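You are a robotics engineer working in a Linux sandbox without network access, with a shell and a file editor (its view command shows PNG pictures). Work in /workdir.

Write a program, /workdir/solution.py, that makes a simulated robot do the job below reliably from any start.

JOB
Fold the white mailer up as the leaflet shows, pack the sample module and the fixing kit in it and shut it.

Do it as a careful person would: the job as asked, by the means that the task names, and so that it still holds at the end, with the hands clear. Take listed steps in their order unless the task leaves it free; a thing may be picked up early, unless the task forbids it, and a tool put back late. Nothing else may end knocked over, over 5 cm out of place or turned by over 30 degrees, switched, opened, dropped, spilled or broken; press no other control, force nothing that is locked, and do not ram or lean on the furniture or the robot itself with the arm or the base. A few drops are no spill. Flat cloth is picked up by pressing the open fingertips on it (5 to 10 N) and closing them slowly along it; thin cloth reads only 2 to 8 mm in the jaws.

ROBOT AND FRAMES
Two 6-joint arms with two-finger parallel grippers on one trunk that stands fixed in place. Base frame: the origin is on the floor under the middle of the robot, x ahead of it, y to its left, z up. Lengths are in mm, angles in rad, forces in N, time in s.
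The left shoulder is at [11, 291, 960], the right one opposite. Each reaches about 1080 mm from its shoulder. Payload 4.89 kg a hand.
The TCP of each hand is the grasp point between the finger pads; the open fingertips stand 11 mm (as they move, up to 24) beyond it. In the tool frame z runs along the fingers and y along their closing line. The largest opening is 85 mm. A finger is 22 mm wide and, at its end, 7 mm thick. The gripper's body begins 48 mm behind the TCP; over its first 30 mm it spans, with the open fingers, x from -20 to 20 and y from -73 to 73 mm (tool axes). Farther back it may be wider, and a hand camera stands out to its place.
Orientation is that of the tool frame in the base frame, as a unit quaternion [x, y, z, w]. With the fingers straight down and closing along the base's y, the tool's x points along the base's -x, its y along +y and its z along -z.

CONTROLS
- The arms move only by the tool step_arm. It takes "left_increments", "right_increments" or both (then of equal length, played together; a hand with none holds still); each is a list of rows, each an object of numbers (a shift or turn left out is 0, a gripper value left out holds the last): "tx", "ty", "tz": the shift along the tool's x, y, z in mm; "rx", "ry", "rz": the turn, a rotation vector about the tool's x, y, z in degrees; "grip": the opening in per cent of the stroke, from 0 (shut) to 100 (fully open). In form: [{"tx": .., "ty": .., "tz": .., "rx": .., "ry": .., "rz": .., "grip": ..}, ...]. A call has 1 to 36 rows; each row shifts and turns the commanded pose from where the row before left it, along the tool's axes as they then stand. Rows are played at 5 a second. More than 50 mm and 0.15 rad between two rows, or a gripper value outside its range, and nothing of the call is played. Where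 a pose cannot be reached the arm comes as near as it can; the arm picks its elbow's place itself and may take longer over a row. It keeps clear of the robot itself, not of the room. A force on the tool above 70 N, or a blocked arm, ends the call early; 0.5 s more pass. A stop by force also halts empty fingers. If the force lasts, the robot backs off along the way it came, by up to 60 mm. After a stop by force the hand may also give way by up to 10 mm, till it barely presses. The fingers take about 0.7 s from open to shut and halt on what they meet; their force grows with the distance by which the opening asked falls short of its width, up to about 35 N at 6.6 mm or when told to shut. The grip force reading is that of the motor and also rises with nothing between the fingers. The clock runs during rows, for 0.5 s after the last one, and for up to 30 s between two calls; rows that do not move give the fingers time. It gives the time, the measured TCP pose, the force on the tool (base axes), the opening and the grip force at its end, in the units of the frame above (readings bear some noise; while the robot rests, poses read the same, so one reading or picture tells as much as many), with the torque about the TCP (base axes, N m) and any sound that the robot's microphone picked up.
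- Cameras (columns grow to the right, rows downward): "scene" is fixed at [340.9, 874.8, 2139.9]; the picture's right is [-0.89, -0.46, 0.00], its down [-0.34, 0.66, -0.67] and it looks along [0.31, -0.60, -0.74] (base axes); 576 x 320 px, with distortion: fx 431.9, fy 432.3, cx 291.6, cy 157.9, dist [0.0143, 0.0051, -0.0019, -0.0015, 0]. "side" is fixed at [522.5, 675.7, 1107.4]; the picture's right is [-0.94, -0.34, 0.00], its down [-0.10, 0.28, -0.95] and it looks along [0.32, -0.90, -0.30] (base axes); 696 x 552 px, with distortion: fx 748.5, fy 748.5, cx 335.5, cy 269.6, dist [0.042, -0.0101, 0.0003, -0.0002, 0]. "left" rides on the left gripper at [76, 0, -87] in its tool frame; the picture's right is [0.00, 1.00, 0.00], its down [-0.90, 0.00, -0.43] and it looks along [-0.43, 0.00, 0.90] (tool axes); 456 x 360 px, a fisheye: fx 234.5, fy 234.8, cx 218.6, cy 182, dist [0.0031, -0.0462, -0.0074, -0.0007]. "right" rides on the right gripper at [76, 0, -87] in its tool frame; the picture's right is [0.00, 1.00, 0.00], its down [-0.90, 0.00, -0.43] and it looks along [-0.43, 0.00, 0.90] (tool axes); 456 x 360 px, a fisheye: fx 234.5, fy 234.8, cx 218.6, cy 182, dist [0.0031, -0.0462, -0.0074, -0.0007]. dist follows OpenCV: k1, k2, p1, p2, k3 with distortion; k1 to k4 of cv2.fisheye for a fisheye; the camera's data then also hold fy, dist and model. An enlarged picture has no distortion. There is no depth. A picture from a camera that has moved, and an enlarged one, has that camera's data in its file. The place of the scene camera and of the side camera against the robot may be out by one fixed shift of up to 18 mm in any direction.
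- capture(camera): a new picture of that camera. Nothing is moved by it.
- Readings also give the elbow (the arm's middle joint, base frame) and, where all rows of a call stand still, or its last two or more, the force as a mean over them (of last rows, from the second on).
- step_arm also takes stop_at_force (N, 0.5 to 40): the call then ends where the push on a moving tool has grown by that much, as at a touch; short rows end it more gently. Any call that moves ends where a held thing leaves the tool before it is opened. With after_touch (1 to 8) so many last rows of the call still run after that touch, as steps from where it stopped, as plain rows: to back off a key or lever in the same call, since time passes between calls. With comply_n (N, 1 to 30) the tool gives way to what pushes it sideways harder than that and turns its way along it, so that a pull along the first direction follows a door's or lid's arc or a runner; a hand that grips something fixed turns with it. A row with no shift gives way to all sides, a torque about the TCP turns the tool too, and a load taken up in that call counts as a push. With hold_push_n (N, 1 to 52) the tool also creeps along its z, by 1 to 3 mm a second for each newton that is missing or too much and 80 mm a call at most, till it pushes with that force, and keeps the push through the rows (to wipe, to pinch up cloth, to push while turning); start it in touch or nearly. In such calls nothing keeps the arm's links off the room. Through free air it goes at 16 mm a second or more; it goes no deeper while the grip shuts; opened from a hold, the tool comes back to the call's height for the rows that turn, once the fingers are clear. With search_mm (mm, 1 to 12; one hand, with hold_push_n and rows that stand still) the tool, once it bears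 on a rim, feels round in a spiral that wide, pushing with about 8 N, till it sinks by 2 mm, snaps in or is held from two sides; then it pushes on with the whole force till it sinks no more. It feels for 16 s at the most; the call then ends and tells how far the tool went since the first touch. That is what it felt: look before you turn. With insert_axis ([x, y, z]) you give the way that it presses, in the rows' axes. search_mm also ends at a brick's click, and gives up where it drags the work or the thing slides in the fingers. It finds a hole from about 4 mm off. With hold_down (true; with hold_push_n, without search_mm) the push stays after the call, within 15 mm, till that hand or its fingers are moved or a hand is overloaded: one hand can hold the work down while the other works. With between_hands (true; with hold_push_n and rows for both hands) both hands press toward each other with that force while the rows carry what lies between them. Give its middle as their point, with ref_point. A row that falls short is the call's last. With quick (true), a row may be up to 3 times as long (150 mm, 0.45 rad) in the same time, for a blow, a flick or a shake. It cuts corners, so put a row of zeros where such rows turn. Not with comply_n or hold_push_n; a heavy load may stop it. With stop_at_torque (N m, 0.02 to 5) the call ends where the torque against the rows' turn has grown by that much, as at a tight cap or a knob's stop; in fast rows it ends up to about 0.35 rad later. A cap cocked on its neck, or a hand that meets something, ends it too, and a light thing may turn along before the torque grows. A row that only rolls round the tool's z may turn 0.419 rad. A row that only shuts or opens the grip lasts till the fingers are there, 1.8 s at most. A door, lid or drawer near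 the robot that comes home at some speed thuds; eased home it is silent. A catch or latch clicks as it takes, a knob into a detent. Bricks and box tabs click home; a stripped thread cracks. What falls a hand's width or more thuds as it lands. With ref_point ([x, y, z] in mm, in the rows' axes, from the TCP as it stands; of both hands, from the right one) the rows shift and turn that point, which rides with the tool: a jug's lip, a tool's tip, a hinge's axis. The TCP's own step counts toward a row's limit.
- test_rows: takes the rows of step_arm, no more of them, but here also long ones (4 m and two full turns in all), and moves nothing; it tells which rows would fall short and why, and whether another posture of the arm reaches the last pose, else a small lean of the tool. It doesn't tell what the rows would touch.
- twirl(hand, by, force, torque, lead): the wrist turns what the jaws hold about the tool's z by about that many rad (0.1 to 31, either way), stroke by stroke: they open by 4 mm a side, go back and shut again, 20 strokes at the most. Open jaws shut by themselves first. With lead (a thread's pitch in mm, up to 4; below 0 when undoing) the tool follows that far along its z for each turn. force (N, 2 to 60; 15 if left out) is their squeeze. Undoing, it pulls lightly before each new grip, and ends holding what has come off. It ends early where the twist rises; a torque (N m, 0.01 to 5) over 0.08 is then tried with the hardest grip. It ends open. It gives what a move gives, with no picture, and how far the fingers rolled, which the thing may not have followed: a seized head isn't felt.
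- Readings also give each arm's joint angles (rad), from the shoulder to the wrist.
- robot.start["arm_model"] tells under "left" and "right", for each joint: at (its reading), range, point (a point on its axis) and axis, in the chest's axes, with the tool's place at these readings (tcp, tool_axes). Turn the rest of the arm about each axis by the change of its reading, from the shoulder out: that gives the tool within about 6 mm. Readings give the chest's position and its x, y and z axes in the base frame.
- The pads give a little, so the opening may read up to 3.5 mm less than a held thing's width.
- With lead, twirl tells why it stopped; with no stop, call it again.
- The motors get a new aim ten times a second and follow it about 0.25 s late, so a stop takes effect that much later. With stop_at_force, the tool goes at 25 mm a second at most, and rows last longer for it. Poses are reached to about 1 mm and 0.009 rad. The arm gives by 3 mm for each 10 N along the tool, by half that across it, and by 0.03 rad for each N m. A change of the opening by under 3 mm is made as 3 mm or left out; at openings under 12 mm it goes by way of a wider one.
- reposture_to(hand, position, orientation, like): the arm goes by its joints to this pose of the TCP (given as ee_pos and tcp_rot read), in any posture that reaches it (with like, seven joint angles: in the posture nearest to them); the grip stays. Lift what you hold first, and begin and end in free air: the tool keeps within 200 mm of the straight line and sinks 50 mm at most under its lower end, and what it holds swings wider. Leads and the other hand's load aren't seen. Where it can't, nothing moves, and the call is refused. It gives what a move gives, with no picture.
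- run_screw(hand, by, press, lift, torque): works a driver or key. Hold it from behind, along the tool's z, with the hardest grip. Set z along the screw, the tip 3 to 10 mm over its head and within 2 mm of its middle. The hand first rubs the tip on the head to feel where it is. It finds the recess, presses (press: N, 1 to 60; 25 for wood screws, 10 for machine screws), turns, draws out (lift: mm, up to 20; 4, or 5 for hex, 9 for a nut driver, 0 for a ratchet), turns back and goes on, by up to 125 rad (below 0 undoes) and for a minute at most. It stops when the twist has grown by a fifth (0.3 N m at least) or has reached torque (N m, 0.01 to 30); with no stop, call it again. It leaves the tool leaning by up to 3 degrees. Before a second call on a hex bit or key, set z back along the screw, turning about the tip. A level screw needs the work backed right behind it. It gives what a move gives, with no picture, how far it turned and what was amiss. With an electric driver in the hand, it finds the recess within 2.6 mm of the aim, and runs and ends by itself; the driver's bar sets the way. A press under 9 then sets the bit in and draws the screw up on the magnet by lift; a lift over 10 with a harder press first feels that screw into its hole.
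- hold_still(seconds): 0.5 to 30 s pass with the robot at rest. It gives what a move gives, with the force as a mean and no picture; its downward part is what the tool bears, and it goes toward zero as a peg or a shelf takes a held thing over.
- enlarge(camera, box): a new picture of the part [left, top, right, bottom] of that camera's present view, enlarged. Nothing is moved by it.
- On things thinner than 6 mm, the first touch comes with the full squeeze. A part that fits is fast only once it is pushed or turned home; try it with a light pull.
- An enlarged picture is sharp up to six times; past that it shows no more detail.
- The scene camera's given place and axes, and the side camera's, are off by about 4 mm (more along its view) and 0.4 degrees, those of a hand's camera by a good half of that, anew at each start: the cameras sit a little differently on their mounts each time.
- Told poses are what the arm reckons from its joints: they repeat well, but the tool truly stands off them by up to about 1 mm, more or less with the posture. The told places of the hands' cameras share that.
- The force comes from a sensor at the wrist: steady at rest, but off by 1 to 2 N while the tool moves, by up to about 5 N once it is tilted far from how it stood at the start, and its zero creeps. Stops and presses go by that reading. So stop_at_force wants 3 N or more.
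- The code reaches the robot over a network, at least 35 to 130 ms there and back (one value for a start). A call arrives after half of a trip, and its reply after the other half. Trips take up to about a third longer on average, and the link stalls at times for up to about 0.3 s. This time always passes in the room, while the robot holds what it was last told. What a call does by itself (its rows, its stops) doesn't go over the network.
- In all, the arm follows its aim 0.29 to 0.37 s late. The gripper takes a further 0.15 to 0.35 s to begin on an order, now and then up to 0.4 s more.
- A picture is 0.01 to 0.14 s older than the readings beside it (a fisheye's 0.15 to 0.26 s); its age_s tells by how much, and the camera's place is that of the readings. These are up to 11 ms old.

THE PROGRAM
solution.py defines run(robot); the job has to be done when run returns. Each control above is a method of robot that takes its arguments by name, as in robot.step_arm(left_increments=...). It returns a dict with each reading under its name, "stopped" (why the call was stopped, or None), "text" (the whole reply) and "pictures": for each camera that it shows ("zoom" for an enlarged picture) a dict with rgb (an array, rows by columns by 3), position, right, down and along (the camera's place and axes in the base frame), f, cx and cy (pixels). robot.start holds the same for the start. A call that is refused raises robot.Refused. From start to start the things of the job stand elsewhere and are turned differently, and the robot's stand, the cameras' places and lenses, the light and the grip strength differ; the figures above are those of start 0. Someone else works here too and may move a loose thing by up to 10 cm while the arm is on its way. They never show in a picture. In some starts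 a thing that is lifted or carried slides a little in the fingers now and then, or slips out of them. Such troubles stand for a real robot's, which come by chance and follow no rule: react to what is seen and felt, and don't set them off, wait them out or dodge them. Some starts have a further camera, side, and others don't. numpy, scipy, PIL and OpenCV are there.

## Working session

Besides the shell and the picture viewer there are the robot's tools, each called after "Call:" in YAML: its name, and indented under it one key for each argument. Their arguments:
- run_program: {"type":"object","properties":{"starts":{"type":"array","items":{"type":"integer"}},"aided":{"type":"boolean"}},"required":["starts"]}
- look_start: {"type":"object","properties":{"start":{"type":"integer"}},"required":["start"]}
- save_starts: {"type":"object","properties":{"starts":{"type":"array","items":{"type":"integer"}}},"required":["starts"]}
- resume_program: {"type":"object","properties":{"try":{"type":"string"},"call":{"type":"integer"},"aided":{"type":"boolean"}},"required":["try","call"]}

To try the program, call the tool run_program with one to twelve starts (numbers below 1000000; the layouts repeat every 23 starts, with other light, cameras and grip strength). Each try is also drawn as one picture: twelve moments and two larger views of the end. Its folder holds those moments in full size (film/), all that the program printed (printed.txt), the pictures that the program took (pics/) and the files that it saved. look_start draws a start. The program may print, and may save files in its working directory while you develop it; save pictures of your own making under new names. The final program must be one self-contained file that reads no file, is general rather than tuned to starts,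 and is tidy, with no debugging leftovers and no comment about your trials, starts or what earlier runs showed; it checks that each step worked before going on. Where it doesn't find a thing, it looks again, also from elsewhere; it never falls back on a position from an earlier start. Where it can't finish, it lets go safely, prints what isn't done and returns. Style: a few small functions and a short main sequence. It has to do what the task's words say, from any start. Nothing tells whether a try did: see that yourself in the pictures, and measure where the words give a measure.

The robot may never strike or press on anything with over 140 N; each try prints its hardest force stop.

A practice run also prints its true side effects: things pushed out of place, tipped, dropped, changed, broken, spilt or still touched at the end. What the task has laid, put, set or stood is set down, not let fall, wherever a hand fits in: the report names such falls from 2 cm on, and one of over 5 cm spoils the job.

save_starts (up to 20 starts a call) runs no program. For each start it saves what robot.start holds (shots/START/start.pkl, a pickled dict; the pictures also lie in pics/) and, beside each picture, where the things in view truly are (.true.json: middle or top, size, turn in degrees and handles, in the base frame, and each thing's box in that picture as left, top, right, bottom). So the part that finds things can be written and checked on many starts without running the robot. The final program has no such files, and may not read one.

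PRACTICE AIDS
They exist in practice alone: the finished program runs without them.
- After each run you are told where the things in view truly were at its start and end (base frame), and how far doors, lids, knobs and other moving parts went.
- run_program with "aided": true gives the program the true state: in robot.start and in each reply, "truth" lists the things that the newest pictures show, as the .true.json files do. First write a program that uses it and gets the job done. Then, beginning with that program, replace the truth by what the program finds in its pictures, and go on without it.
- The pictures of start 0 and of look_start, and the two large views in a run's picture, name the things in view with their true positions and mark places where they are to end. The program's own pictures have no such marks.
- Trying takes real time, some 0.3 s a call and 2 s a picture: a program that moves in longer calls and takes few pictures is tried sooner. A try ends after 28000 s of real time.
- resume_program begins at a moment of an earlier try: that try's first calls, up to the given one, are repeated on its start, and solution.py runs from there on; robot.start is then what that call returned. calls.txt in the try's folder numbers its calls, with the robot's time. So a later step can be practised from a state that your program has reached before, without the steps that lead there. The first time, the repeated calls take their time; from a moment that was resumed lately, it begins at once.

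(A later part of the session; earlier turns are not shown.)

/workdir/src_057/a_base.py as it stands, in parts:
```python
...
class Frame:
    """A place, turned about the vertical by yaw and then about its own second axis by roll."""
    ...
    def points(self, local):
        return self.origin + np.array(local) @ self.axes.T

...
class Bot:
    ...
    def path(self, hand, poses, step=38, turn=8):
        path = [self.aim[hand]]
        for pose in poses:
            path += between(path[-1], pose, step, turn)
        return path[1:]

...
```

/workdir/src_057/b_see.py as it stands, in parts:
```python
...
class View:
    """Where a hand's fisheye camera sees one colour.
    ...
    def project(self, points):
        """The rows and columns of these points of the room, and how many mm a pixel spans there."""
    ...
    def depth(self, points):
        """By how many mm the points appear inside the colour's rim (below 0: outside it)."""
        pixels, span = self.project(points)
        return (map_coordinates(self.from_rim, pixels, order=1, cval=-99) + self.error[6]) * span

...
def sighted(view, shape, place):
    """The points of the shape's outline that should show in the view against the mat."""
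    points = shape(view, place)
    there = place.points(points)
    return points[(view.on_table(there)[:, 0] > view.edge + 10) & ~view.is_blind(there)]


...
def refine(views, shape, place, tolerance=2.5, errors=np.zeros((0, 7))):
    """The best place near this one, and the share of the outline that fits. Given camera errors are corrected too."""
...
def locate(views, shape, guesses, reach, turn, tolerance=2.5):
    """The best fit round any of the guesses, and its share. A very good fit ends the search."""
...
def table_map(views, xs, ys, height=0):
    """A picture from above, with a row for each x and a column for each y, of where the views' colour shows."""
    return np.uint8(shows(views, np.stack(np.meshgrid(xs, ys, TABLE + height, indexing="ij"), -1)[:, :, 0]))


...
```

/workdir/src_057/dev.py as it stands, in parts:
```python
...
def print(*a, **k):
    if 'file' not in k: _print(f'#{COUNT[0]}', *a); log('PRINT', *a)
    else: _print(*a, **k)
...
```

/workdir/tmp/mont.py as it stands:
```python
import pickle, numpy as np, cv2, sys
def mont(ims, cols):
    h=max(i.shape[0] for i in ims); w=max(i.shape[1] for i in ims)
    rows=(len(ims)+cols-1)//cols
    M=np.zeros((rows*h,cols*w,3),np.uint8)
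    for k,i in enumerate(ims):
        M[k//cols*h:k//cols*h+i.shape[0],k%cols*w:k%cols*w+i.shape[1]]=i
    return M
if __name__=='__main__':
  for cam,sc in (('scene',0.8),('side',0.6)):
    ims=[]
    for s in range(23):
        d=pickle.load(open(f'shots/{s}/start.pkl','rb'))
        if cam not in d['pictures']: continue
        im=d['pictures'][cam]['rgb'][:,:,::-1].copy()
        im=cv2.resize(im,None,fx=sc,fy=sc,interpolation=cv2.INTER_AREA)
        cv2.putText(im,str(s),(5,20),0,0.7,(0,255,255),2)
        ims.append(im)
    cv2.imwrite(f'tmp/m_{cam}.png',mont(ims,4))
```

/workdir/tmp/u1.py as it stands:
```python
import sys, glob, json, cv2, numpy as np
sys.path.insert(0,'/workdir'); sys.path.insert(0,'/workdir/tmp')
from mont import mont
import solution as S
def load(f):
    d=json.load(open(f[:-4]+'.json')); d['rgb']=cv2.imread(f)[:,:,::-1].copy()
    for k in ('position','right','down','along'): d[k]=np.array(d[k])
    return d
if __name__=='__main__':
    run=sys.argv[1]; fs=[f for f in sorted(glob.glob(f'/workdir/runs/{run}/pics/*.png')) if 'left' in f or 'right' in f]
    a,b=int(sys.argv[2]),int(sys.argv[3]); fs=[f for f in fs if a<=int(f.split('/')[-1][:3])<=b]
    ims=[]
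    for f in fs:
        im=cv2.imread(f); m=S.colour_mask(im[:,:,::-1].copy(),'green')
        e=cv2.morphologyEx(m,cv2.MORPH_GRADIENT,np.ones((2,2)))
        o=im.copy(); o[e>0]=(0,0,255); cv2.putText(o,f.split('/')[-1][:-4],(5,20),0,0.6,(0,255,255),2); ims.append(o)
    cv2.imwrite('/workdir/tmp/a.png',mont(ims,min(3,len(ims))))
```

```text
Trouble with packing the fixing kit: stopped in row 6 (right hand): the held thing left the tool; the commanded pose is now the measured one
The mailer is folded, packed and shut.

start 215: the program ran to its end; ended at 688 s after 395 calls; force stops 0; side effects: none; picture: runs/057_start215/film.png
truly, at the start (base frame, mm): white mailer middle [734.0, -214.0, 741.0], turned -124.0 degrees; sample module middle [892.0, 115.0, 752.0], turned 141.0 degrees; white mailer inside top [738.0, -216.0, 743.0], turned -124.0 degrees; fixing kit middle [784.0, -621.0, 749.0], turned 123.0 degrees; white mailer right inner wall middle [622.0, -382.0, 741.0], turned to 0.0 degrees (shut 90.0, open 0.0); white mailer right front ear middle [598.0, -265.0, 741.0], turned to -0.0 degrees (shut 90.0, open 0.0); white mailer right wall top middle [642.0, -353.0, 741.0], turned to 0.0 degrees (shut 90.0, open 0.0); white mailer right outer wall middle [662.0, -323.0, 741.0], turned to -0.0 degrees (shut 90.0, open 0.0); white mailer right back ear middle [739.0, -360.0, 741.0], turned to 0.0 degrees (shut 90.0, open 0.0); white mailer front wall middle [663.0, -166.0, 741.0], turned to 0.0 degrees (shut 90.0, open 0.0); white mailer right lid wing middle [816.0, -401.0, 741.0], turned to 0.0 degrees (shut 90.0, open 0.0); white mailer back wall middle [806.0, -262.0, 741.0], turned to -0.0 degrees (shut 90.0, open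 0.0)
truly, at the end (base frame, mm): white mailer middle [722.0, -63.0, 741.0], turned -89.0 degrees; sample module middle [721.0, -60.0, 755.0], turned 91.0 degrees; white mailer inside top [726.0, -63.0, 743.0], turned -89.0 degrees; fixing kit middle [724.0, -62.0, 776.0], turned -89.0 degrees; white mailer right wall top middle [724.0, -158.0, 807.0], turned to 89.8 degrees (shut 90.0, open 0.0); white mailer left wall top middle [721.0, 32.0, 806.0], turned to 93.1 degrees (shut 90.0, open 0.0); white mailer right front ear middle [694.0, -159.0, 773.0], turned to 89.5 degrees (shut 90.0, open 0.0); white mailer left front ear middle [690.0, 32.0, 773.0], turned to 89.5 degrees (shut 90.0, open 0.0); white mailer right outer wall middle [724.0, -161.0, 774.0], turned to 89.6 degrees (shut 90.0, open 0.0); white mailer left outer wall middle [721.0, 36.0, 774.0], turned to 89.6 degrees (shut 90.0, open 0.0); white mailer right lid wing middle [725.0, -150.0, 780.0], turned to 89.3 degrees (shut 90.0, open 0.0); white mailer right inner wall middle [724.0, -154.0, 775.0], turned to 89.6 degrees (shut 90.0, open 0.0); white mailer left lid wing middle [722.0, 24.0, 780.0], turned to 89.1 degrees (shut 90.0, open 0.0); white mailer left inner wall middle [721.0, 28.0, 774.0], turned to 86.3 degrees (shut 90.0, open 0.0); white mailer right back ear middle [754.0, -157.0, 772.0], turned to 89.5 degrees (shut 90.0, open 0.0); white mailer left back ear middle [750.0, 33.0, 772.0], turned to 89.5 degrees (shut 90.0, open 0.0)
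truly, parts that move: white mailer right inner wall turns from 90 (shut) to 0 (open) degrees: 0 at the start, 0 to 107.4 on the way, 89.6 at the end; white mailer right front ear turns from 90 (shut) to 0 (open) degrees: -0 at the start, -19.9 to 170.6 on the way, 89.5 at the end; white mailer right wall top turns from 90 (shut) to 0 (open) degrees: 0 at the start, 0 to 99.4 on the way, 89.8 at the end; white mailer right outer wall turns from 90 (shut) to 0 (open) degrees: -0 at the start, -2.2 to 91.6 on the way, 89.6 at the end; white mailer right back ear turns from 90 (shut) to 0 (open) degrees: 0 at the start, -74.6 to 166.7 on the way, 89.5 at the end; white mailer front wall turns from 90 (shut) to 0 (open) degrees: 0 at the start, 0 to 143.7 on the way, 89.2 at the end; white mailer right lid wing turns from 90 (shut) to 0 (open) degrees: 0 at the start, -0.2 to 163.6 on the way, 89.3 at the end; white mailer back wall turns from 90 (shut) to 0 (open) degrees: -0 at the start, -0 to 161.4 on the way, 91.2 at the end
The mailer is folded, packed and shut.

start 216: the program ran to its end; ended at 607 s after 355 calls; force stops 0; side effects: none; picture: runs/057_start216/film.png
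truly, at the start (base frame, mm): white mailer middle [734.0, -257.0, 741.0], turned -104.0 degrees; sample module middle [763.0, 150.0, 752.0], turned -73.0 degrees; white mailer inside top [738.0, -258.0, 743.0], turned -104.0 degrees; fixing kit middle [880.0, -574.0, 749.0], turned -149.0 degrees; white mailer left front ear middle [680.0, -122.0, 741.0], turned to -0.0 degrees (shut 90.0, open 0.0); white mailer left inner wall middle [782.0, -61.0, 741.0], turned to 0.0 degrees (shut 90.0, open 0.0); white mailer left wall top middle [774.0, -95.0, 741.0], turned to 0.0 degrees (shut 90.0, open 0.0); white mailer left outer wall middle [765.0, -130.0, 741.0], turned to -0.0 degrees (shut 90.0, open 0.0); white mailer front wall middle [650.0, -237.0, 741.0], turned to 0.0 degrees (shut 90.0, open 0.0); white mailer left back ear middle [845.0, -162.0, 741.0], turned to 0.0 degrees (shut 90.0, open 0.0)
truly, at the end (base frame, mm): white mailer middle [703.0, -62.0, 741.0], turned -90.0 degrees; sample module middle [703.0, 157.0, 752.0], turned -89.0 degrees; white mailer inside top [707.0, -62.0, 743.0], turned -90.0 degrees; fixing kit middle [788.0, -622.0, 749.0], turned -180.0 degrees; white mailer right wall top middle [703.0, -157.0, 806.0], turned to 91.9 degrees (shut 90.0, open 0.0); white mailer left wall top middle [702.0, 33.0, 806.0], turned to 91.5 degrees (shut 90.0, open 0.0); white mailer right lid wing middle [776.0, -173.0, 856.0], turned to 0.1 degrees (shut 90.0, open 0.0); white mailer left lid wing middle [775.0, 49.0, 856.0], turned to 0.0 degrees (shut 90.0, open 0.0); white mailer right front ear middle [673.0, -157.0, 772.0], turned to 89.5 degrees (shut 90.0, open 0.0); white mailer left front ear middle [672.0, 33.0, 772.0],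 turned to 89.5 degrees (shut 90.0, open 0.0); white mailer right outer wall middle [703.0, -161.0, 774.0], turned to 89.6 degrees (shut 90.0, open 0.0); white mailer left outer wall middle [702.0, 37.0, 774.0], turned to 89.6 degrees (shut 90.0, open 0.0); white mailer right inner wall middle [703.0, -153.0, 774.0], turned to 87.5 degrees (shut 90.0, open 0.0); white mailer left inner wall middle [702.0, 29.0, 774.0], turned to 87.9 degrees (shut 90.0, open 0.0); white mailer right back ear middle [734.0, -157.0, 773.0], turned to 89.5 degrees (shut 90.0, open 0.0); white mailer left back ear middle [733.0, 33.0, 773.0], turned to 89.5 degrees (shut 90.0, open 0.0)
truly, parts that move: white mailer left front ear turns from 90 (shut) to 0 (open) degrees: -0 at the start, -19.9 to 166.7 on the way, 89.5 at the end; white mailer left inner wall turns from 90 (shut) to 0 (open) degrees: 0 at the start, 0 to 109.8 on the way, 87.9 at the end; white mailer left wall top turns from 90 (shut) to 0 (open) degrees: 0 at the start, 0 to 99.4 on the way, 91.5 at the end; white mailer left outer wall turns from 90 (shut) to 0 (open) degrees: -0 at the start, -0 to 92.3 on the way, 89.6 at the end; white mailer front wall turns from 90 (shut) to 0 (open) degrees: 0 at the start, 0 to 143.7 on the way, 90.3 at the end; white mailer left back ear turns from 90 (shut) to 0 (open) degrees: 0 at the start, -76.3 to 167.4 on the way, 89.5 at the end; white mailer right front ear turns from 90 (shut) to 0 (open) degrees: -0 at the start, -19.9 to 171.9 on the way, 89.5 at the end; white mailer right outer wall turns from 90 (shut) to 0 (open) degrees: -0 at the start, -2.2 to 92.6 on the way, 89.6 at the end
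Trouble with packing the sample module: the box has moved
Trouble with packing the sample module: the box has moved
Trouble with packing the sample module: the box has moved
Not done: packing the sample module, packing the fixing kit, folding the right wing, folding the left wing, folding the tuck flap, shutting the lid

start 217: the program ran to its end; ended at 711 s after 405 calls; force stops 0; side effects: none; picture: runs/057_start217/film.png
truly, at the start (base frame, mm): white mailer middle [789.0, -267.0, 741.0], turned -159.0 degrees; sample module middle [710.0, 47.0, 752.0], turned -87.0 degrees; white mailer inside top [791.0, -271.0, 743.0], turned -159.0 degrees; fixing kit middle [733.0, -574.0, 749.0], turned -141.0 degrees; white mailer right inner wall middle [601.0, -340.0, 741.0], turned to -0.0 degrees (shut 90.0, open 0.0); white mailer right wall top middle [633.0, -327.0, 741.0], turned to -0.0 degrees (shut 90.0, open 0.0); white mailer right back ear middle [709.0, -389.0, 741.0], turned to 0.0 degrees (shut 90.0, open 0.0); white mailer right outer wall middle [667.0, -315.0, 741.0], turned to -0.0 degrees (shut 90.0, open 0.0); white mailer right lid wing middle [747.0, -467.0, 741.0], turned to 0.0 degrees (shut 90.0, open 0.0); white mailer right front ear middle [648.0, -231.0, 741.0], turned to -0.0 degrees (shut 90.0, open 0.0); white mailer front wall middle [758.0, -187.0, 741.0], turned to 0.0 degrees (shut 90.0, open 0.0)
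truly, at the end (base frame, mm): white mailer middle [725.0, -61.0, 741.0], turned -89.0 degrees; sample module middle [721.0, -64.0, 755.0], turned -89.0 degrees; white mailer inside top [729.0, -61.0, 743.0], turned -89.0 degrees; fixing kit middle [725.0, -61.0, 776.0], turned -89.0 degrees; white mailer left wall top middle [723.0, 34.0, 806.0], turned to 93.2 degrees (shut 90.0, open 0.0); white mailer right wall top middle [727.0, -156.0, 806.0], turned to 92.8 degrees (shut 90.0, open 0.0); white mailer right front ear middle [697.0, -157.0, 773.0], turned to 89.5 degrees (shut 90.0, open 0.0); white mailer left front ear middle [692.0, 33.0, 773.0], turned to 89.5 degrees (shut 90.0, open 0.0); white mailer left outer wall middle [723.0, 37.0, 774.0], turned to 89.6 degrees (shut 90.0, open 0.0); white mailer right outer wall middle [727.0, -160.0, 774.0], turned to 89.6 degrees (shut 90.0, open 0.0); white mailer left lid wing middle [724.0, 26.0, 782.0], turned to 89.0 degrees (shut 90.0, open 0.0); white mailer right lid wing middle [728.0, -149.0, 782.0], turned to 89.0 degrees (shut 90.0, open 0.0); white mailer left inner wall middle [723.0, 30.0, 774.0], turned to 86.2 degrees (shut 90.0, open 0.0); white mailer right inner wall middle [727.0, -153.0, 774.0], turned to 86.6 degrees (shut 90.0, open 0.0); white mailer left back ear middle [752.0, 35.0, 772.0], turned to 89.5 degrees (shut 90.0, open 0.0); white mailer right back ear middle [757.0, -156.0, 772.0], turned to 89.5 degrees (shut 90.0, open 0.0)
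truly, parts that move: white mailer right inner wall turns from 90 (shut) to 0 (open) degrees: -0 at the start, -0.1 to 109.3 on the way, 86.6 at the end; white mailer right wall top turns from 90 (shut) to 0 (open) degrees: -0 at the start, -0.1 to 99.5 on the way, 92.8 at the end; white mailer right back ear turns from 90 (shut) to 0 (open) degrees: 0 at the start, -76.2 to 171.1 on the way, 89.5 at the end; white mailer right outer wall turns from 90 (shut) to 0 (open) degrees: -0 at the start, -1 to 92.2 on the way, 89.6 at the end; white mailer right lid wing turns from 90 (shut) to 0 (open) degrees: 0 at the start, -0.2 to 158.8 on the way, 89 at the end; white mailer right front ear turns from 90 (shut) to 0 (open) degrees: -0 at the start, -18.6 to 167.7 on the way, 89.5 at the end; white mailer front wall turns from 90 (shut) to 0 (open) degrees: 0 at the start, 0 to 143.3 on the way, 89.3 at the end; white mailer back wall turns from 90 (shut) to 0 (open) degrees: -0 at the start, -0 to 161.8 on the way, 91.1 at the end
Trouble with packing the sample module: the fingers came down on the sample module
The mailer is folded, packed and shut.

start 218: the program ran to its end; ended at 672 s after 367 calls; force stops 0; side effects: none; picture: runs/057_start218/film.png
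truly, at the start (base frame, mm): white mailer middle [762.0, -333.0, 741.0], turned -98.0 degrees; sample module middle [753.0, 108.0, 752.0], turned 148.0 degrees; white mailer inside top [766.0, -334.0, 743.0], turned -98.0 degrees; fixing kit middle [752.0, -655.0, 749.0], turned 143.0 degrees; white mailer left front ear middle [694.0, -204.0, 741.0], turned to -0.0 degrees (shut 90.0, open 0.0); white mailer left inner wall middle [790.0, -133.0, 741.0], turned to 0.0 degrees (shut 90.0, open 0.0); white mailer left wall top middle [785.0, -168.0, 741.0], turned to 0.0 degrees (shut 90.0, open 0.0); white mailer left outer wall middle [780.0, -203.0, 741.0], turned to -0.0 degrees (shut 90.0, open 0.0); white mailer front wall middle [677.0, -321.0, 741.0], turned to 0.0 degrees (shut 90.0, open 0.0); white mailer left back ear middle [863.0, -227.0, 741.0], turned to 0.0 degrees (shut 90.0, open 0.0)
truly, at the end (base frame, mm): white mailer middle [716.0, -58.0, 741.0], turned -90.0 degrees; sample module middle [717.0, -60.0, 755.0], turned 90.0 degrees; white mailer inside top [720.0, -58.0, 743.0], turned -90.0 degrees; fixing kit middle [717.0, -59.0, 776.0], turned -90.0 degrees; white mailer left wall top middle [716.0, 38.0, 806.0], turned to 93.1 degrees (shut 90.0, open 0.0); white mailer right wall top middle [717.0, -153.0, 807.0], turned to 88.0 degrees (shut 90.0, open 0.0); white mailer left front ear middle [686.0, 37.0, 773.0], turned to 89.5 degrees (shut 90.0, open 0.0); white mailer right front ear middle [686.0, -153.0, 773.0], turned to 89.5 degrees (shut 90.0, open 0.0); white mailer left outer wall middle [716.0, 41.0, 774.0], turned to 89.6 degrees (shut 90.0, open 0.0); white mailer left lid wing middle [717.0, 30.0, 781.0], turned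 to 89.0 degrees (shut 90.0, open 0.0); white mailer right outer wall middle [717.0, -156.0, 774.0], turned to 89.6 degrees (shut 90.0, open 0.0); white mailer left inner wall middle [716.0, 34.0, 774.0], turned to 86.3 degrees (shut 90.0, open 0.0); white mailer right lid wing middle [717.0, -145.0, 781.0], turned to 89.1 degrees (shut 90.0, open 0.0); white mailer right inner wall middle [717.0, -149.0, 775.0], turned to 91.4 degrees (shut 90.0, open 0.0); white mailer left back ear middle [746.0, 38.0, 772.0], turned to 89.5 degrees (shut 90.0, open 0.0); white mailer right back ear middle [746.0, -153.0, 772.0], turned to 89.5 degrees (shut 90.0, open 0.0)
truly, parts that move: white mailer left front ear turns from 90 (shut) to 0 (open) degrees: -0 at the start, -14.5 to 169.6 on the way, 89.5 at the end; white mailer left inner wall turns from 90 (shut) to 0 (open) degrees: 0 at the start, 0 to 109.2 on the way, 86.3 at the end; white mailer left wall top turns from 90 (shut) to 0 (open) degrees: 0 at the start, 0 to 99.5 on the way, 93.1 at the end; white mailer left outer wall turns from 90 (shut) to 0 (open) degrees: -0 at the start, -0.4 to 92.5 on the way, 89.6 at the end; white mailer front wall turns from 90 (shut) to 0 (open) degrees: 0 at the start, 0 to 142 on the way, 89.2 at the end; white mailer left back ear turns from 90 (shut) to 0 (open) degrees: 0 at the start, -74.6 to 168.9 on the way, 89.5 at the end; white mailer right front ear turns from 90 (shut) to 0 (open) degrees: -0 at the start, -14.5 to 172 on the way, 89.5 at the end; white mailer right outer wall turns from 90 (shut) to 0 (open) degrees: -0 at the start, -0 to 92 on the way, 89.6 at the end
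The mailer is folded, packed and shut.

start 219: the program ran to its end; ended at 711 s after 411 calls; force stops 0; side effects: none; picture: runs/057_start219/film.png
truly, at the start (base frame, mm): white mailer middle [757.0, -203.0, 741.0], turned -129.0 degrees; sample module middle [770.0, 97.0, 752.0], turned 112.0 degrees; white mailer inside top [760.0, -205.0, 743.0], turned -129.0 degrees; fixing kit middle [811.0, -511.0, 749.0], turned 19.0 degrees; white mailer left front ear middle [766.0, -57.0, 741.0], turned to -0.0 degrees (shut 90.0, open 0.0); white mailer front wall middle [690.0, -148.0, 741.0], turned to 0.0 degrees (shut 90.0, open 0.0)
truly, at the end (base frame, mm): white mailer middle [718.0, -61.0, 741.0], turned -89.0 degrees; sample module middle [713.0, -63.0, 755.0], turned 92.0 degrees; white mailer inside top [722.0, -61.0, 743.0], turned -89.0 degrees; fixing kit middle [717.0, -60.0, 776.0], turned 92.0 degrees; white mailer left wall top middle [715.0, 35.0, 806.0], turned to 92.5 degrees (shut 90.0, open 0.0); white mailer right wall top middle [720.0, -156.0, 806.0], turned to 92.7 degrees (shut 90.0, open 0.0); white mailer right front ear middle [689.0, -156.0, 773.0], turned to 89.5 degrees (shut 90.0, open 0.0); white mailer left front ear middle [685.0, 34.0, 773.0], turned to 89.5 degrees (shut 90.0, open 0.0); white mailer left outer wall middle [715.0, 38.0, 774.0], turned to 89.6 degrees (shut 90.0, open 0.0); white mailer right outer wall middle [720.0, -159.0, 774.0], turned to 89.6 degrees (shut 90.0, open 0.0); white mailer left lid wing middle [717.0, 27.0, 781.0], turned to 89.1 degrees (shut 90.0, open 0.0); white mailer right lid wing middle [721.0, -148.0, 781.0], turned to 89.1 degrees (shut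 90.0, open 0.0); white mailer left inner wall middle [715.0, 31.0, 774.0], turned to 86.8 degrees (shut 90.0, open 0.0); white mailer right inner wall middle [720.0, -152.0, 774.0], turned to 86.7 degrees (shut 90.0, open 0.0); white mailer left back ear middle [745.0, 35.0, 772.0], turned to 89.5 degrees (shut 90.0, open 0.0); white mailer right back ear middle [749.0, -155.0, 772.0], turned to 89.5 degrees (shut 90.0, open 0.0)
truly, parts that move: white mailer left front ear turns from 90 (shut) to 0 (open) degrees: -0 at the start, -20.7 to 169.6 on the way, 89.5 at the end; white mailer front wall turns from 90 (shut) to 0 (open) degrees: 0 at the start, 0 to 144 on the way, 89.3 at the end; white mailer right front ear turns from 90 (shut) to 0 (open) degrees: -0 at the start, -20.7 to 168.2 on the way, 89.5 at the end; white mailer right wall top turns from 90 (shut) to 0 (open) degrees: 0 at the start, 0 to 99.3 on the way, 92.7 at the end; white mailer right outer wall turns from 90 (shut) to 0 (open) degrees: -0 at the start, -0.1 to 92.3 on the way, 89.6 at the end; white mailer right inner wall turns from 90 (shut) to 0 (open) degrees: 0 at the start, 0 to 109.6 on the way, 86.7 at the end; white mailer right back ear turns from 90 (shut) to 0 (open) degrees: 0 at the start, -72.6 to 170.9 on the way, 89.5 at the end; white mailer back wall turns from 90 (shut) to 0 (open) degrees: -0 at the start, -0 to 160.8 on the way, 91 at the end
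Trouble with packing the fixing kit: the fixing kit is not between the fingers
The mailer is folded, packed and shut.

start 220: the program ran to its end; ended at 710 s after 380 calls; force stops 0; side effects: none; picture: runs/057_start220/film.png
truly, at the start (base frame, mm): white mailer middle [779.0, -307.0, 741.0], turned -9.0 degrees; sample module middle [716.0, 166.0, 752.0], turned 96.0 degrees; white mailer inside top [780.0, -303.0, 743.0], turned -9.0 degrees; fixing kit middle [717.0, -532.0, 749.0], turned -8.0 degrees; white mailer left front ear middle [649.0, -372.0, 741.0], turned to -0.0 degrees (shut 90.0, open 0.0); white mailer left lid wing middle [697.0, -120.0, 741.0], turned to 0.0 degrees (shut 90.0, open 0.0); white mailer left inner wall middle [580.0, -275.0, 741.0], turned to -0.0 degrees (shut 90.0, open 0.0); white mailer left wall top middle [615.0, -281.0, 741.0], turned to -0.0 degrees (shut 90.0, open 0.0); white mailer left outer wall middle [650.0, -286.0, 741.0], turned to -0.0 degrees (shut 90.0, open 0.0); white mailer left back ear middle [675.0, -204.0, 741.0], turned to 0.0 degrees (shut 90.0, open 0.0); white mailer tuck flap middle [819.0, -57.0, 741.0], turned to -0.0 degrees (shut 90.0, open 0.0); white mailer front wall middle [766.0, -392.0, 741.0], turned to 0.0 degrees (shut 90.0, open 0.0); white mailer lid middle [806.0, -137.0, 741.0], turned to -0.0 degrees (shut 90.0, open 0.0); white mailer back wall middle [793.0, -221.0, 741.0], turned to -0.0 degrees (shut 90.0, open 0.0)
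truly, at the end (base frame, mm): white mailer middle [727.0, -58.0, 741.0], turned -90.0 degrees; sample module middle [727.0, -57.0, 755.0], turned 89.0 degrees; white mailer inside top [731.0, -58.0, 743.0], turned -90.0 degrees; fixing kit middle [730.0, -61.0, 776.0], turned 90.0 degrees; white mailer left wall top middle [727.0, 37.0, 806.0], turned to 92.3 degrees (shut 90.0, open 0.0); white mailer right wall top middle [726.0, -153.0, 807.0], turned to 89.2 degrees (shut 90.0, open 0.0); white mailer left front ear middle [697.0, 37.0, 773.0], turned to 89.5 degrees (shut 90.0, open 0.0); white mailer right front ear middle [696.0, -153.0, 773.0], turned to 89.5 degrees (shut 90.0, open 0.0); white mailer left outer wall middle [727.0, 41.0, 774.0], turned to 89.6 degrees (shut 90.0, open 0.0); white mailer right outer wall middle [726.0, -156.0, 774.0], turned to 89.6 degrees (shut 90.0, open 0.0); white mailer left lid wing middle [728.0, 30.0, 781.0], turned to 89.1 degrees (shut 90.0, open 0.0); white mailer right lid wing middle [727.0, -145.0, 781.0], turned to 89.1 degrees (shut 90.0, open 0.0); white mailer left inner wall middle [727.0, 34.0, 774.0], turned to 87.0 degrees (shut 90.0, open 0.0); white mailer right inner wall middle [726.0, -149.0, 775.0], turned to 90.2 degrees (shut 90.0, open 0.0); white mailer left back ear middle [757.0, 37.0, 772.0], turned to 89.5 degrees (shut 90.0, open 0.0); white mailer right back ear middle [756.0, -153.0, 772.0], turned to 89.5 degrees (shut 90.0, open 0.0)
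truly, parts that move: white mailer left front ear turns from 90 (shut) to 0 (open) degrees: -0 at the start, -15.6 to 168.2 on the way, 89.5 at the end; white mailer left lid wing turns from 90 (shut) to 0 (open) degrees: 0 at the start, 0 to 160.6 on the way, 89.1 at the end; white mailer left inner wall turns from 90 (shut) to 0 (open) degrees: -0 at the start, -0 to 106.4 on the way, 87 at the end; white mailer left wall top turns from 90 (shut) to 0 (open) degrees: -0 at the start, -0 to 99.6 on the way, 92.3 at the end; white mailer left outer wall turns from 90 (shut) to 0 (open) degrees: -0 at the start, -0 to 93.4 on the way, 89.6 at the end; white mailer left back ear turns from 90 (shut) to 0 (open) degrees: 0 at the start, -71.1 to 170 on the way, 89.5 at the end; white mailer tuck flap turns from 90 (shut) to 0 (open) degrees: -0 at the start, -1.3 to 127.3 on the way, 89.4 at the end; white mailer front wall turns from 90 (shut) to 0 (open) degrees: 0 at the start, 0 to 142.2 on the way, 89.3 at the end
Trouble with raising the left wall: the fingers did not get under the side wall
The mailer is folded, packed and shut.

start 221: the program ran to its end; ended at 759 s after 403 calls; force stops 0; side effects: none; picture: runs/057_start221/film.png
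truly, at the start (base frame, mm): white mailer middle [703.0, -163.0, 741.0], turned -90.0 degrees; sample module middle [874.0, 105.0, 752.0], turned 149.0 degrees; white mailer inside top [707.0, -163.0, 743.0], turned -90.0 degrees; fixing kit middle [879.0, -492.0, 749.0], turned 165.0 degrees; white mailer left inner wall middle [703.0, 40.0, 741.0], turned to 0.0 degrees (shut 90.0, open 0.0); white mailer left wall top middle [703.0, 4.0, 741.0], turned to 0.0 degrees (shut 90.0, open 0.0); white mailer left front ear middle [617.0, -44.0, 741.0], turned to -0.0 degrees (shut 90.0, open 0.0); white mailer left outer wall middle [703.0, -32.0, 741.0], turned to -0.0 degrees (shut 90.0, open 0.0); white mailer right inner wall middle [703.0, -365.0, 741.0], turned to 0.0 degrees (shut 90.0, open 0.0); white mailer right wall top middle [703.0, -329.0, 741.0], turned to 0.0 degrees (shut 90.0, open 0.0); white mailer right front ear middle [618.0, -281.0, 741.0], turned to -0.0 degrees (shut 90.0, open 0.0); white mailer left back ear middle [788.0, -44.0, 741.0], turned to 0.0 degrees (shut 90.0, open 0.0); white mailer right outer wall middle [703.0, -294.0, 741.0], turned to -0.0 degrees (shut 90.0, open 0.0); white mailer right back ear middle [788.0, -281.0, 741.0], turned to 0.0 degrees (shut 90.0, open 0.0); white mailer front wall middle [616.0, -163.0, 741.0], turned to -0.0 degrees (shut 90.0, open 0.0); white mailer left lid wing middle [874.0, -52.0, 741.0], turned to 0.0 degrees (shut 90.0, open 0.0)
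truly, at the end (base frame, mm): white mailer middle [716.0, -61.0, 741.0], turned -89.0 degrees; sample module middle [713.0, -67.0, 755.0], turned 91.0 degrees; white mailer inside top [720.0, -61.0, 743.0], turned -89.0 degrees; fixing kit middle [716.0, -60.0, 776.0], turned -89.0 degrees; white mailer right wall top middle [718.0, -156.0, 806.0], turned to 92.7 degrees (shut 90.0, open 0.0); white mailer left wall top middle [715.0, 34.0, 806.0], turned to 90.7 degrees (shut 90.0, open 0.0); white mailer right front ear middle [687.0, -157.0, 773.0], turned to 89.5 degrees (shut 90.0, open 0.0); white mailer left front ear middle [684.0, 33.0, 773.0], turned to 89.5 degrees (shut 90.0, open 0.0); white mailer right outer wall middle [718.0, -160.0, 774.0], turned to 89.6 degrees (shut 90.0, open 0.0); white mailer left outer wall middle [715.0, 37.0, 774.0], turned to 89.6 degrees (shut 90.0, open 0.0); white mailer right lid wing middle [719.0, -149.0, 780.0], turned to 89.1 degrees (shut 90.0, open 0.0); white mailer right inner wall middle [718.0, -153.0, 774.0], turned to 86.6 degrees (shut 90.0, open 0.0); white mailer left lid wing middle [716.0, 26.0, 780.0], turned to 89.1 degrees (shut 90.0, open 0.0); white mailer left inner wall middle [715.0, 30.0, 774.0], turned to 88.6 degrees (shut 90.0, open 0.0); white mailer right back ear middle [747.0, -156.0, 772.0], turned to 89.5 degrees (shut 90.0, open 0.0); white mailer left back ear middle [744.0, 34.0, 772.0], turned to 89.5 degrees (shut 90.0, open 0.0)
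truly, parts that move: white mailer left inner wall turns from 90 (shut) to 0 (open) degrees: 0 at the start, 0 to 100.3 on the way, 88.6 at the end; white mailer left wall top turns from 90 (shut) to 0 (open) degrees: 0 at the start, 0 to 99.5 on the way, 90.7 at the end; white mailer left front ear turns from 90 (shut) to 0 (open) degrees: -0 at the start, -25.5 to 171.1 on the way, 89.5 at the end; white mailer left outer wall turns from 90 (shut) to 0 (open) degrees: -0 at the start, -0.1 to 93 on the way, 89.6 at the end; white mailer right inner wall turns from 90 (shut) to 0 (open) degrees: 0 at the start, 0 to 109.6 on the way, 86.6 at the end; white mailer right wall top turns from 90 (shut) to 0 (open) degrees: 0 at the start, 0 to 99.5 on the way, 92.7 at the end; white mailer right front ear turns from 90 (shut) to 0 (open) degrees: -0 at the start, -25.5 to 165.1 on the way, 89.5 at the end; white mailer left back ear turns from 90 (shut) to 0 (open) degrees: 0 at the start, -75.3 to 167.5 on the way, 89.5 at the end
The mailer is folded, packed and shut.

start 222: the program ran to its end; ended at 766 s after 433 calls; force stops 0; side effects: none; picture: runs/057_start222/film.png
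truly, at the start (base frame, mm): white mailer middle [694.0, -191.0, 741.0], turned -94.0 degrees; sample module middle [867.0, 91.0, 752.0], turned -136.0 degrees; white mailer inside top [698.0, -191.0, 743.0], turned -94.0 degrees; fixing kit middle [787.0, -460.0, 749.0], turned 34.0 degrees; white mailer right front ear middle [602.0, -304.0, 741.0], turned to -0.0 degrees (shut 90.0, open 0.0); white mailer right wall top middle [683.0, -358.0, 741.0], turned to 0.0 degrees (shut 90.0, open 0.0); white mailer right outer wall middle [686.0, -322.0, 741.0], turned to -0.0 degrees (shut 90.0, open 0.0); white mailer right inner wall middle [681.0, -393.0, 741.0], turned to 0.0 degrees (shut 90.0, open 0.0); white mailer front wall middle [608.0, -185.0, 741.0], turned to -0.0 degrees (shut 90.0, open 0.0); white mailer left front ear middle [617.0, -67.0, 741.0], turned to -0.0 degrees (shut 90.0, open 0.0); white mailer left inner wall middle [708.0, 11.0, 741.0], turned to 0.0 degrees (shut 90.0, open 0.0); white mailer left wall top middle [706.0, -25.0, 741.0], turned to 0.0 degrees (shut 90.0, open 0.0); white mailer right back ear middle [771.0, -315.0, 741.0], turned to 0.0 degrees (shut 90.0, open 0.0); white mailer left outer wall middle [703.0, -60.0, 741.0], turned to -0.0 degrees (shut 90.0, open 0.0); white mailer back wall middle [781.0, -197.0, 741.0], turned to -0.0 degrees (shut 90.0, open 0.0); white mailer left back ear middle [787.0, -78.0, 741.0], turned to 0.0 degrees (shut 90.0, open 0.0)
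truly, at the end (base frame, mm): white mailer middle [719.0, -62.0, 741.0], turned -88.0 degrees; sample module middle [716.0, -65.0, 755.0], turned 92.0 degrees; white mailer inside top [723.0, -62.0, 743.0], turned -88.0 degrees; fixing kit middle [721.0, -63.0, 776.0], turned 92.0 degrees; white mailer left wall top middle [716.0, 33.0, 806.0], turned to 93.0 degrees (shut 90.0, open 0.0); white mailer right wall top middle [723.0, -157.0, 806.0], turned to 91.1 degrees (shut 90.0, open 0.0); white mailer right front ear middle [693.0, -158.0, 773.0], turned to 89.5 degrees (shut 90.0, open 0.0); white mailer left front ear middle [685.0, 32.0, 773.0], turned to 89.5 degrees (shut 90.0, open 0.0); white mailer left outer wall middle [716.0, 36.0, 774.0], turned to 89.6 degrees (shut 90.0, open 0.0); white mailer right outer wall middle [723.0, -161.0, 774.0], turned to 89.6 degrees (shut 90.0, open 0.0); white mailer left lid wing middle [717.0, 25.0, 781.0], turned to 89.1 degrees (shut 90.0, open 0.0); white mailer right lid wing middle [724.0, -149.0, 781.0], turned to 89.1 degrees (shut 90.0, open 0.0); white mailer left inner wall middle [716.0, 29.0, 774.0], turned to 86.4 degrees (shut 90.0, open 0.0); white mailer right inner wall middle [723.0, -153.0, 774.0], turned to 88.2 degrees (shut 90.0, open 0.0); white mailer left back ear middle [745.0, 34.0, 772.0], turned to 89.5 degrees (shut 90.0, open 0.0); white mailer right back ear middle [753.0, -156.0, 772.0], turned to 89.5 degrees (shut 90.0, open 0.0)
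truly, parts that move: white mailer right front ear turns from 90 (shut) to 0 (open) degrees: -0 at the start, -6.1 to 169.1 on the way, 89.5 at the end; white mailer right wall top turns from 90 (shut) to 0 (open) degrees: 0 at the start, 0 to 99.4 on the way, 91.1 at the end; white mailer right outer wall turns from 90 (shut) to 0 (open) degrees: -0 at the start, -2.1 to 91.5 on the way, 89.6 at the end; white mailer right inner wall turns from 90 (shut) to 0 (open) degrees: 0 at the start, -0.1 to 109.5 on the way, 88.2 at the end; white mailer front wall turns from 90 (shut) to 0 (open) degrees: -0 at the start, -0 to 137.9 on the way, 89.2 at the end; white mailer left front ear turns from 90 (shut) to 0 (open) degrees: -0 at the start, -6.1 to 167.7 on the way, 89.5 at the end; white mailer left inner wall turns from 90 (shut) to 0 (open) degrees: 0 at the start, 0 to 111.5 on the way, 86.4 at the end; white mailer left wall top turns from 90 (shut) to 0 (open) degrees: 0 at the start, 0 to 99.5 on the way, 93 at the end
Trouble with raising the right wall: the fingers did not get under the side wall
Trouble with locking the left wall: the side wall's tabs did not click home
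The mailer is folded, packed and shut.

start 223: the program ran to its end; ended at 665 s after 382 calls; force stops 0; side effects: none; picture: runs/057_start223/film.png
truly, at the start (base frame, mm): white mailer middle [786.0, -188.0, 741.0], turned -141.0 degrees; sample module middle [741.0, 179.0, 752.0], turned 2.0 degrees; white mailer inside top [789.0, -191.0, 743.0], turned -141.0 degrees; fixing kit middle [734.0, -501.0, 749.0], turned 134.0 degrees; white mailer right inner wall middle [629.0, -315.0, 741.0], turned to 0.0 degrees (shut 90.0, open 0.0); white mailer right wall top middle [657.0, -293.0, 741.0], turned to 0.0 degrees (shut 90.0, open 0.0); white mailer right outer wall middle [685.0, -271.0, 741.0], turned to -0.0 degrees (shut 90.0, open 0.0); white mailer right back ear middle [748.0, -329.0, 741.0], turned to 0.0 degrees (shut 90.0, open 0.0); white mailer right front ear middle [640.0, -197.0, 741.0], turned to -0.0 degrees (shut 90.0, open 0.0); white mailer right lid wing middle [808.0, -391.0, 741.0], turned to 0.0 degrees (shut 90.0, open 0.0); white mailer back wall middle [841.0, -255.0, 741.0], turned to -0.0 degrees (shut 90.0, open 0.0); white mailer front wall middle [732.0, -121.0, 741.0], turned to 0.0 degrees (shut 90.0, open 0.0); white mailer lid middle [894.0, -321.0, 741.0], turned to -0.0 degrees (shut 90.0, open 0.0); white mailer left front ear middle [825.0, -47.0, 741.0], turned to -0.0 degrees (shut 90.0, open 0.0); white mailer tuck flap middle [946.0, -384.0, 741.0], turned to -0.0 degrees (shut 90.0, open 0.0)
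truly, at the end (base frame, mm): white mailer middle [720.0, -60.0, 741.0], turned -90.0 degrees; sample module middle [717.0, -63.0, 755.0], turned -91.0 degrees; white mailer inside top [724.0, -60.0, 743.0], turned -90.0 degrees; fixing kit middle [721.0, -59.0, 776.0], turned -90.0 degrees; white mailer right wall top middle [719.0, -155.0, 806.0], turned to 92.9 degrees (shut 90.0, open 0.0); white mailer left wall top middle [720.0, 36.0, 806.0], turned to 91.8 degrees (shut 90.0, open 0.0); white mailer right front ear middle [689.0, -155.0, 773.0], turned to 89.5 degrees (shut 90.0, open 0.0); white mailer left front ear middle [690.0, 36.0, 773.0], turned to 89.5 degrees (shut 90.0, open 0.0); white mailer right outer wall middle [719.0, -158.0, 774.0], turned to 89.6 degrees (shut 90.0, open 0.0); white mailer left outer wall middle [720.0, 39.0, 774.0], turned to 89.6 degrees (shut 90.0, open 0.0); white mailer right lid wing middle [720.0, -147.0, 781.0], turned to 89.1 degrees (shut 90.0, open 0.0); white mailer left lid wing middle [721.0, 28.0, 781.0], turned to 89.1 degrees (shut 90.0, open 0.0); white mailer right inner wall middle [719.0, -151.0, 774.0], turned to 86.5 degrees (shut 90.0, open 0.0); white mailer left inner wall middle [720.0, 32.0, 774.0], turned to 87.6 degrees (shut 90.0, open 0.0); white mailer right back ear middle [749.0, -155.0, 772.0], turned to 89.5 degrees (shut 90.0, open 0.0); white mailer left back ear middle [750.0, 35.0, 772.0], turned to 89.5 degrees (shut 90.0, open 0.0)
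truly, parts that move: white mailer right inner wall turns from 90 (shut) to 0 (open) degrees: 0 at the start, 0 to 109.5 on the way, 86.5 at the end; white mailer right wall top turns from 90 (shut) to 0 (open) degrees: 0 at the start, 0 to 99.3 on the way, 92.9 at the end; white mailer right outer wall turns from 90 (shut) to 0 (open) degrees: -0 at the start, -2.2 to 93 on the way, 89.6 at the end; white mailer right back ear turns from 90 (shut) to 0 (open) degrees: 0 at the start, -73.4 to 169.1 on the way, 89.5 at the end; white mailer right front ear turns from 90 (shut) to 0 (open) degrees: -0 at the start, -21.8 to 169.3 on the way, 89.5 at the end; white mailer right lid wing turns from 90 (shut) to 0 (open) degrees: 0 at the start, -0.4 to 160.3 on the way, 89.1 at the end; white mailer back wall turns from 90 (shut) to 0 (open) degrees: -0 at the start, -0 to 161 on the way, 91.2 at the end; white mailer front wall turns from 90 (shut) to 0 (open) degrees: 0 at the start, 0 to 144.5 on the way, 89.2 at the end
The mailer is folded, packed and shut.
```

```bash
cd /workdir; ls runs/057_start216/pics | tail -32 | tr '\n' ' '; grep -n capture runs/057_start216/calls.txt | tail -24 | cut -c1-100
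```

```text
329_left.json 329_left.png 336_right.json 336_right.png 346_left.json 346_left.png 347_right.json 347_right.png 350_left.json 350_left.png 351_right.json 351_right.png 354_left.json 354_left.png 358_left.json 358_left.png 364_right.json 364_right.png 374_left.json 374_left.png 375_right.json 375_right.png 378_left.json 378_left.png 379_right.json 379_right.png 382_left.json 382_left.png 386_left.json 386_left.png 392_right.json 392_right.png 193:193 345.6 s capture
205:205 368.4 s capture
223:223 406.3 s capture
275:275 508.6 s capture
276:276 508.7 s capture
279:279 511.4 s capture
280:280 511.4 s capture
283:283 515.7 s capture
286:286 518.7 s capture
292:292 527.4 s capture
302:302 542.0 s capture
303:303 542.3 s capture
306:306 546.3 s capture
307:307 546.4 s capture
310:310 549.9 s capture
313:313 554.2 s capture
319:319 560.7 s capture
329:329 574.6 s capture
330:330 574.7 s capture
333:333 578.5 s capture
334:334 578.6 s capture
337:337 582.1 s capture
340:340 586.5 s capture
346:346 592.9 s capture
```

View /workdir/runs/057_start216/film.png

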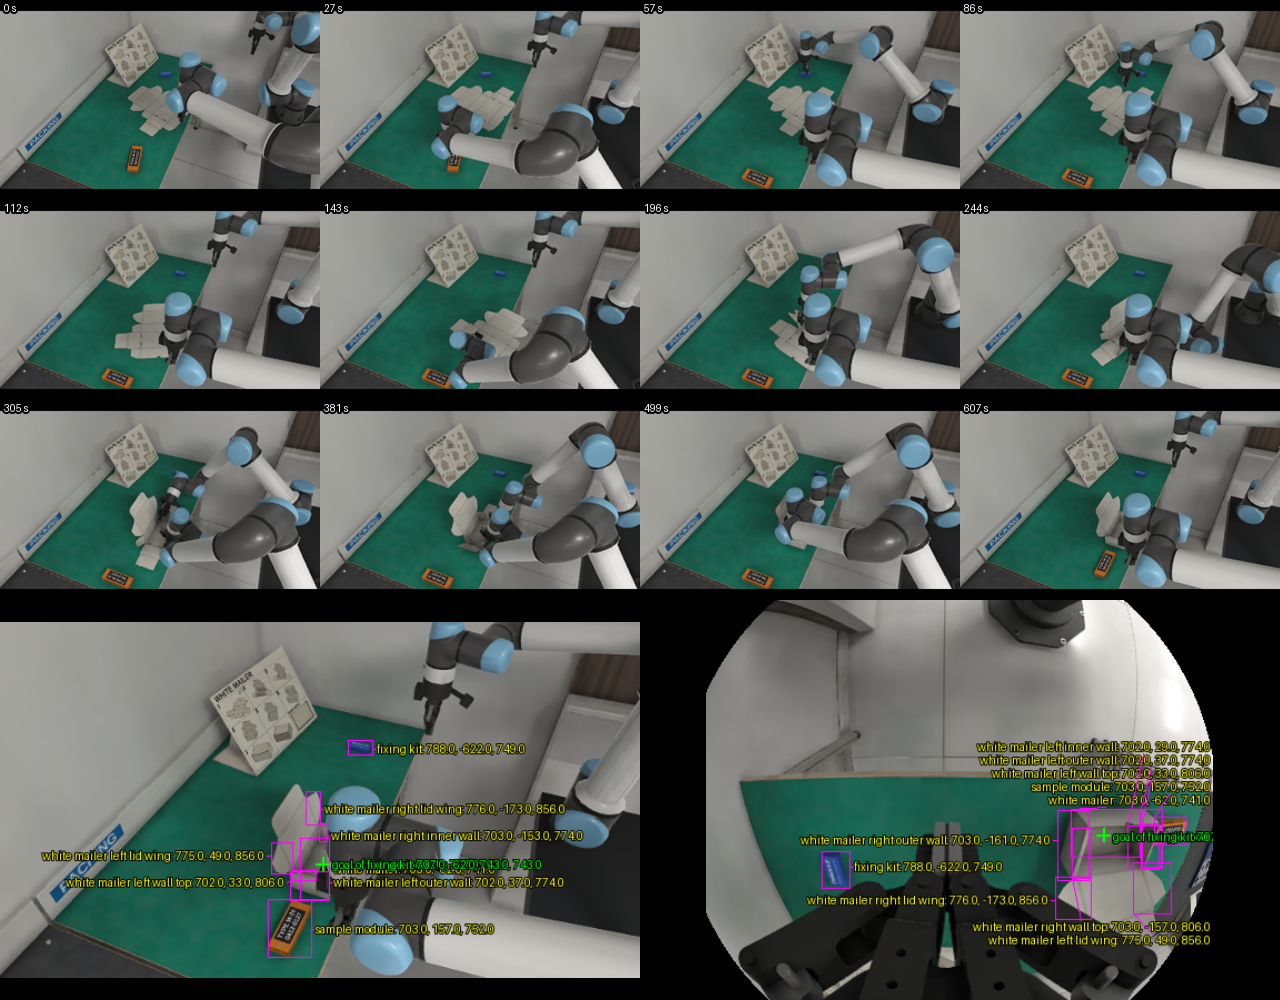

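```bash
cd /workdir; cat > tmp/u4.py <<'P'
import sys; sys.path.insert(0,'/workdir/tmp')
from u1 import *
np.set_printoptions(suppress=True,linewidth=200,precision=1)
def calib(run):
    fs=[f for f in sorted(glob.glob(f'/workdir/runs/{run}/pics/*.png')) if ('left' in f or 'right' in f) and '000_' not in f]
    errors=np.zeros((2,7))
    views=[S.View(load(f),'green',errors[0 if 'left' in f else 1],600) for f in fs[:6]]
    xs, ys = np.arange(400, 1100, 2), np.arange(-1000, 700, 10)
    mat = S.table_map(views, xs, ys); columns = mat.sum(0) > 60
    edge=np.median(xs[mat[:, columns].argmax(0)])
    guesses=[S.Frame((edge+200,S.WORK_Y-140,740),yaw) for yaw in range(0,360,24)]
    box,share=S.locate(views,S.FLAT,guesses,270,8,tolerance=8)
    for tol in (8,4,2.5): box,share=S.refine(views,S.FLAT,box,tol,errors)
    return fs,errors,edge
def draw(f,v,shape,q):
    im=cv2.resize(cv2.imread(f),None,fx=3,fy=3,interpolation=cv2.INTER_CUBIC)
    pts=q.points(S.sighted(v,shape,q)); d=v.depth(pts); (r,c),_=v.project(pts)
    for rr,cc,dd in zip(r,c,d): cv2.circle(im,(int(3*cc+1),int(3*rr+1)),2,(0,255,0) if abs(dd)<3.3 else (0,0,255) if dd>0 else (255,0,0),-1)
    r0,c0=int(np.clip(3*r.mean()-250,0,580)),int(np.clip(3*c.mean()-250,0,868))
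    return im[r0:r0+500,c0:c0+500]
if __name__=='__main__':
    fs,errors,edge=calib('057_start216'); print(errors,edge)
    truth=S.Frame((703,-62,740),-90); ims=[]
    for f in fs:
        n=int(f.split('/')[-1][:3])
        if n in (346,347,364,392,336,374):
            v=S.View(load(f),'green',errors[0 if 'left' in f else 1],edge)
            q,sh=S.refine([v],S.tray_shape,truth); print(f[-14:],q.origin,round(q.yaw,1),round(sh,2),len(S.sighted(v,S.tray_shape,q))); ims.append(draw(f,v,S.tray_shape,q))
    cv2.imwrite('/workdir/tmp/a.png',mont(ims,3))
P
python3 tmp/u4.py
```

```text
[[ 0.2 -0.2  0.7 -0.1  1.1  0.   0.5]
 [-0.5 -1.8 -0.5  0.1  0.1  1.1  2. ]] 590.0
/336_right.png [708.1 -51.7 740. ] -90.5 0.79 122
s/346_left.png [705.2 -63.3 740. ] -89.0 0.99 136
/347_right.png [708.  -51.9 740. ] -90.5 0.78 120
/364_right.png [707.9 -51.4 740. ] -90.5 0.8 122
s/374_left.png [704.8 -63.2 740. ] -89.3 0.99 136
/392_right.png [707.9 -51.6 740. ] -90.4 0.8 120
```

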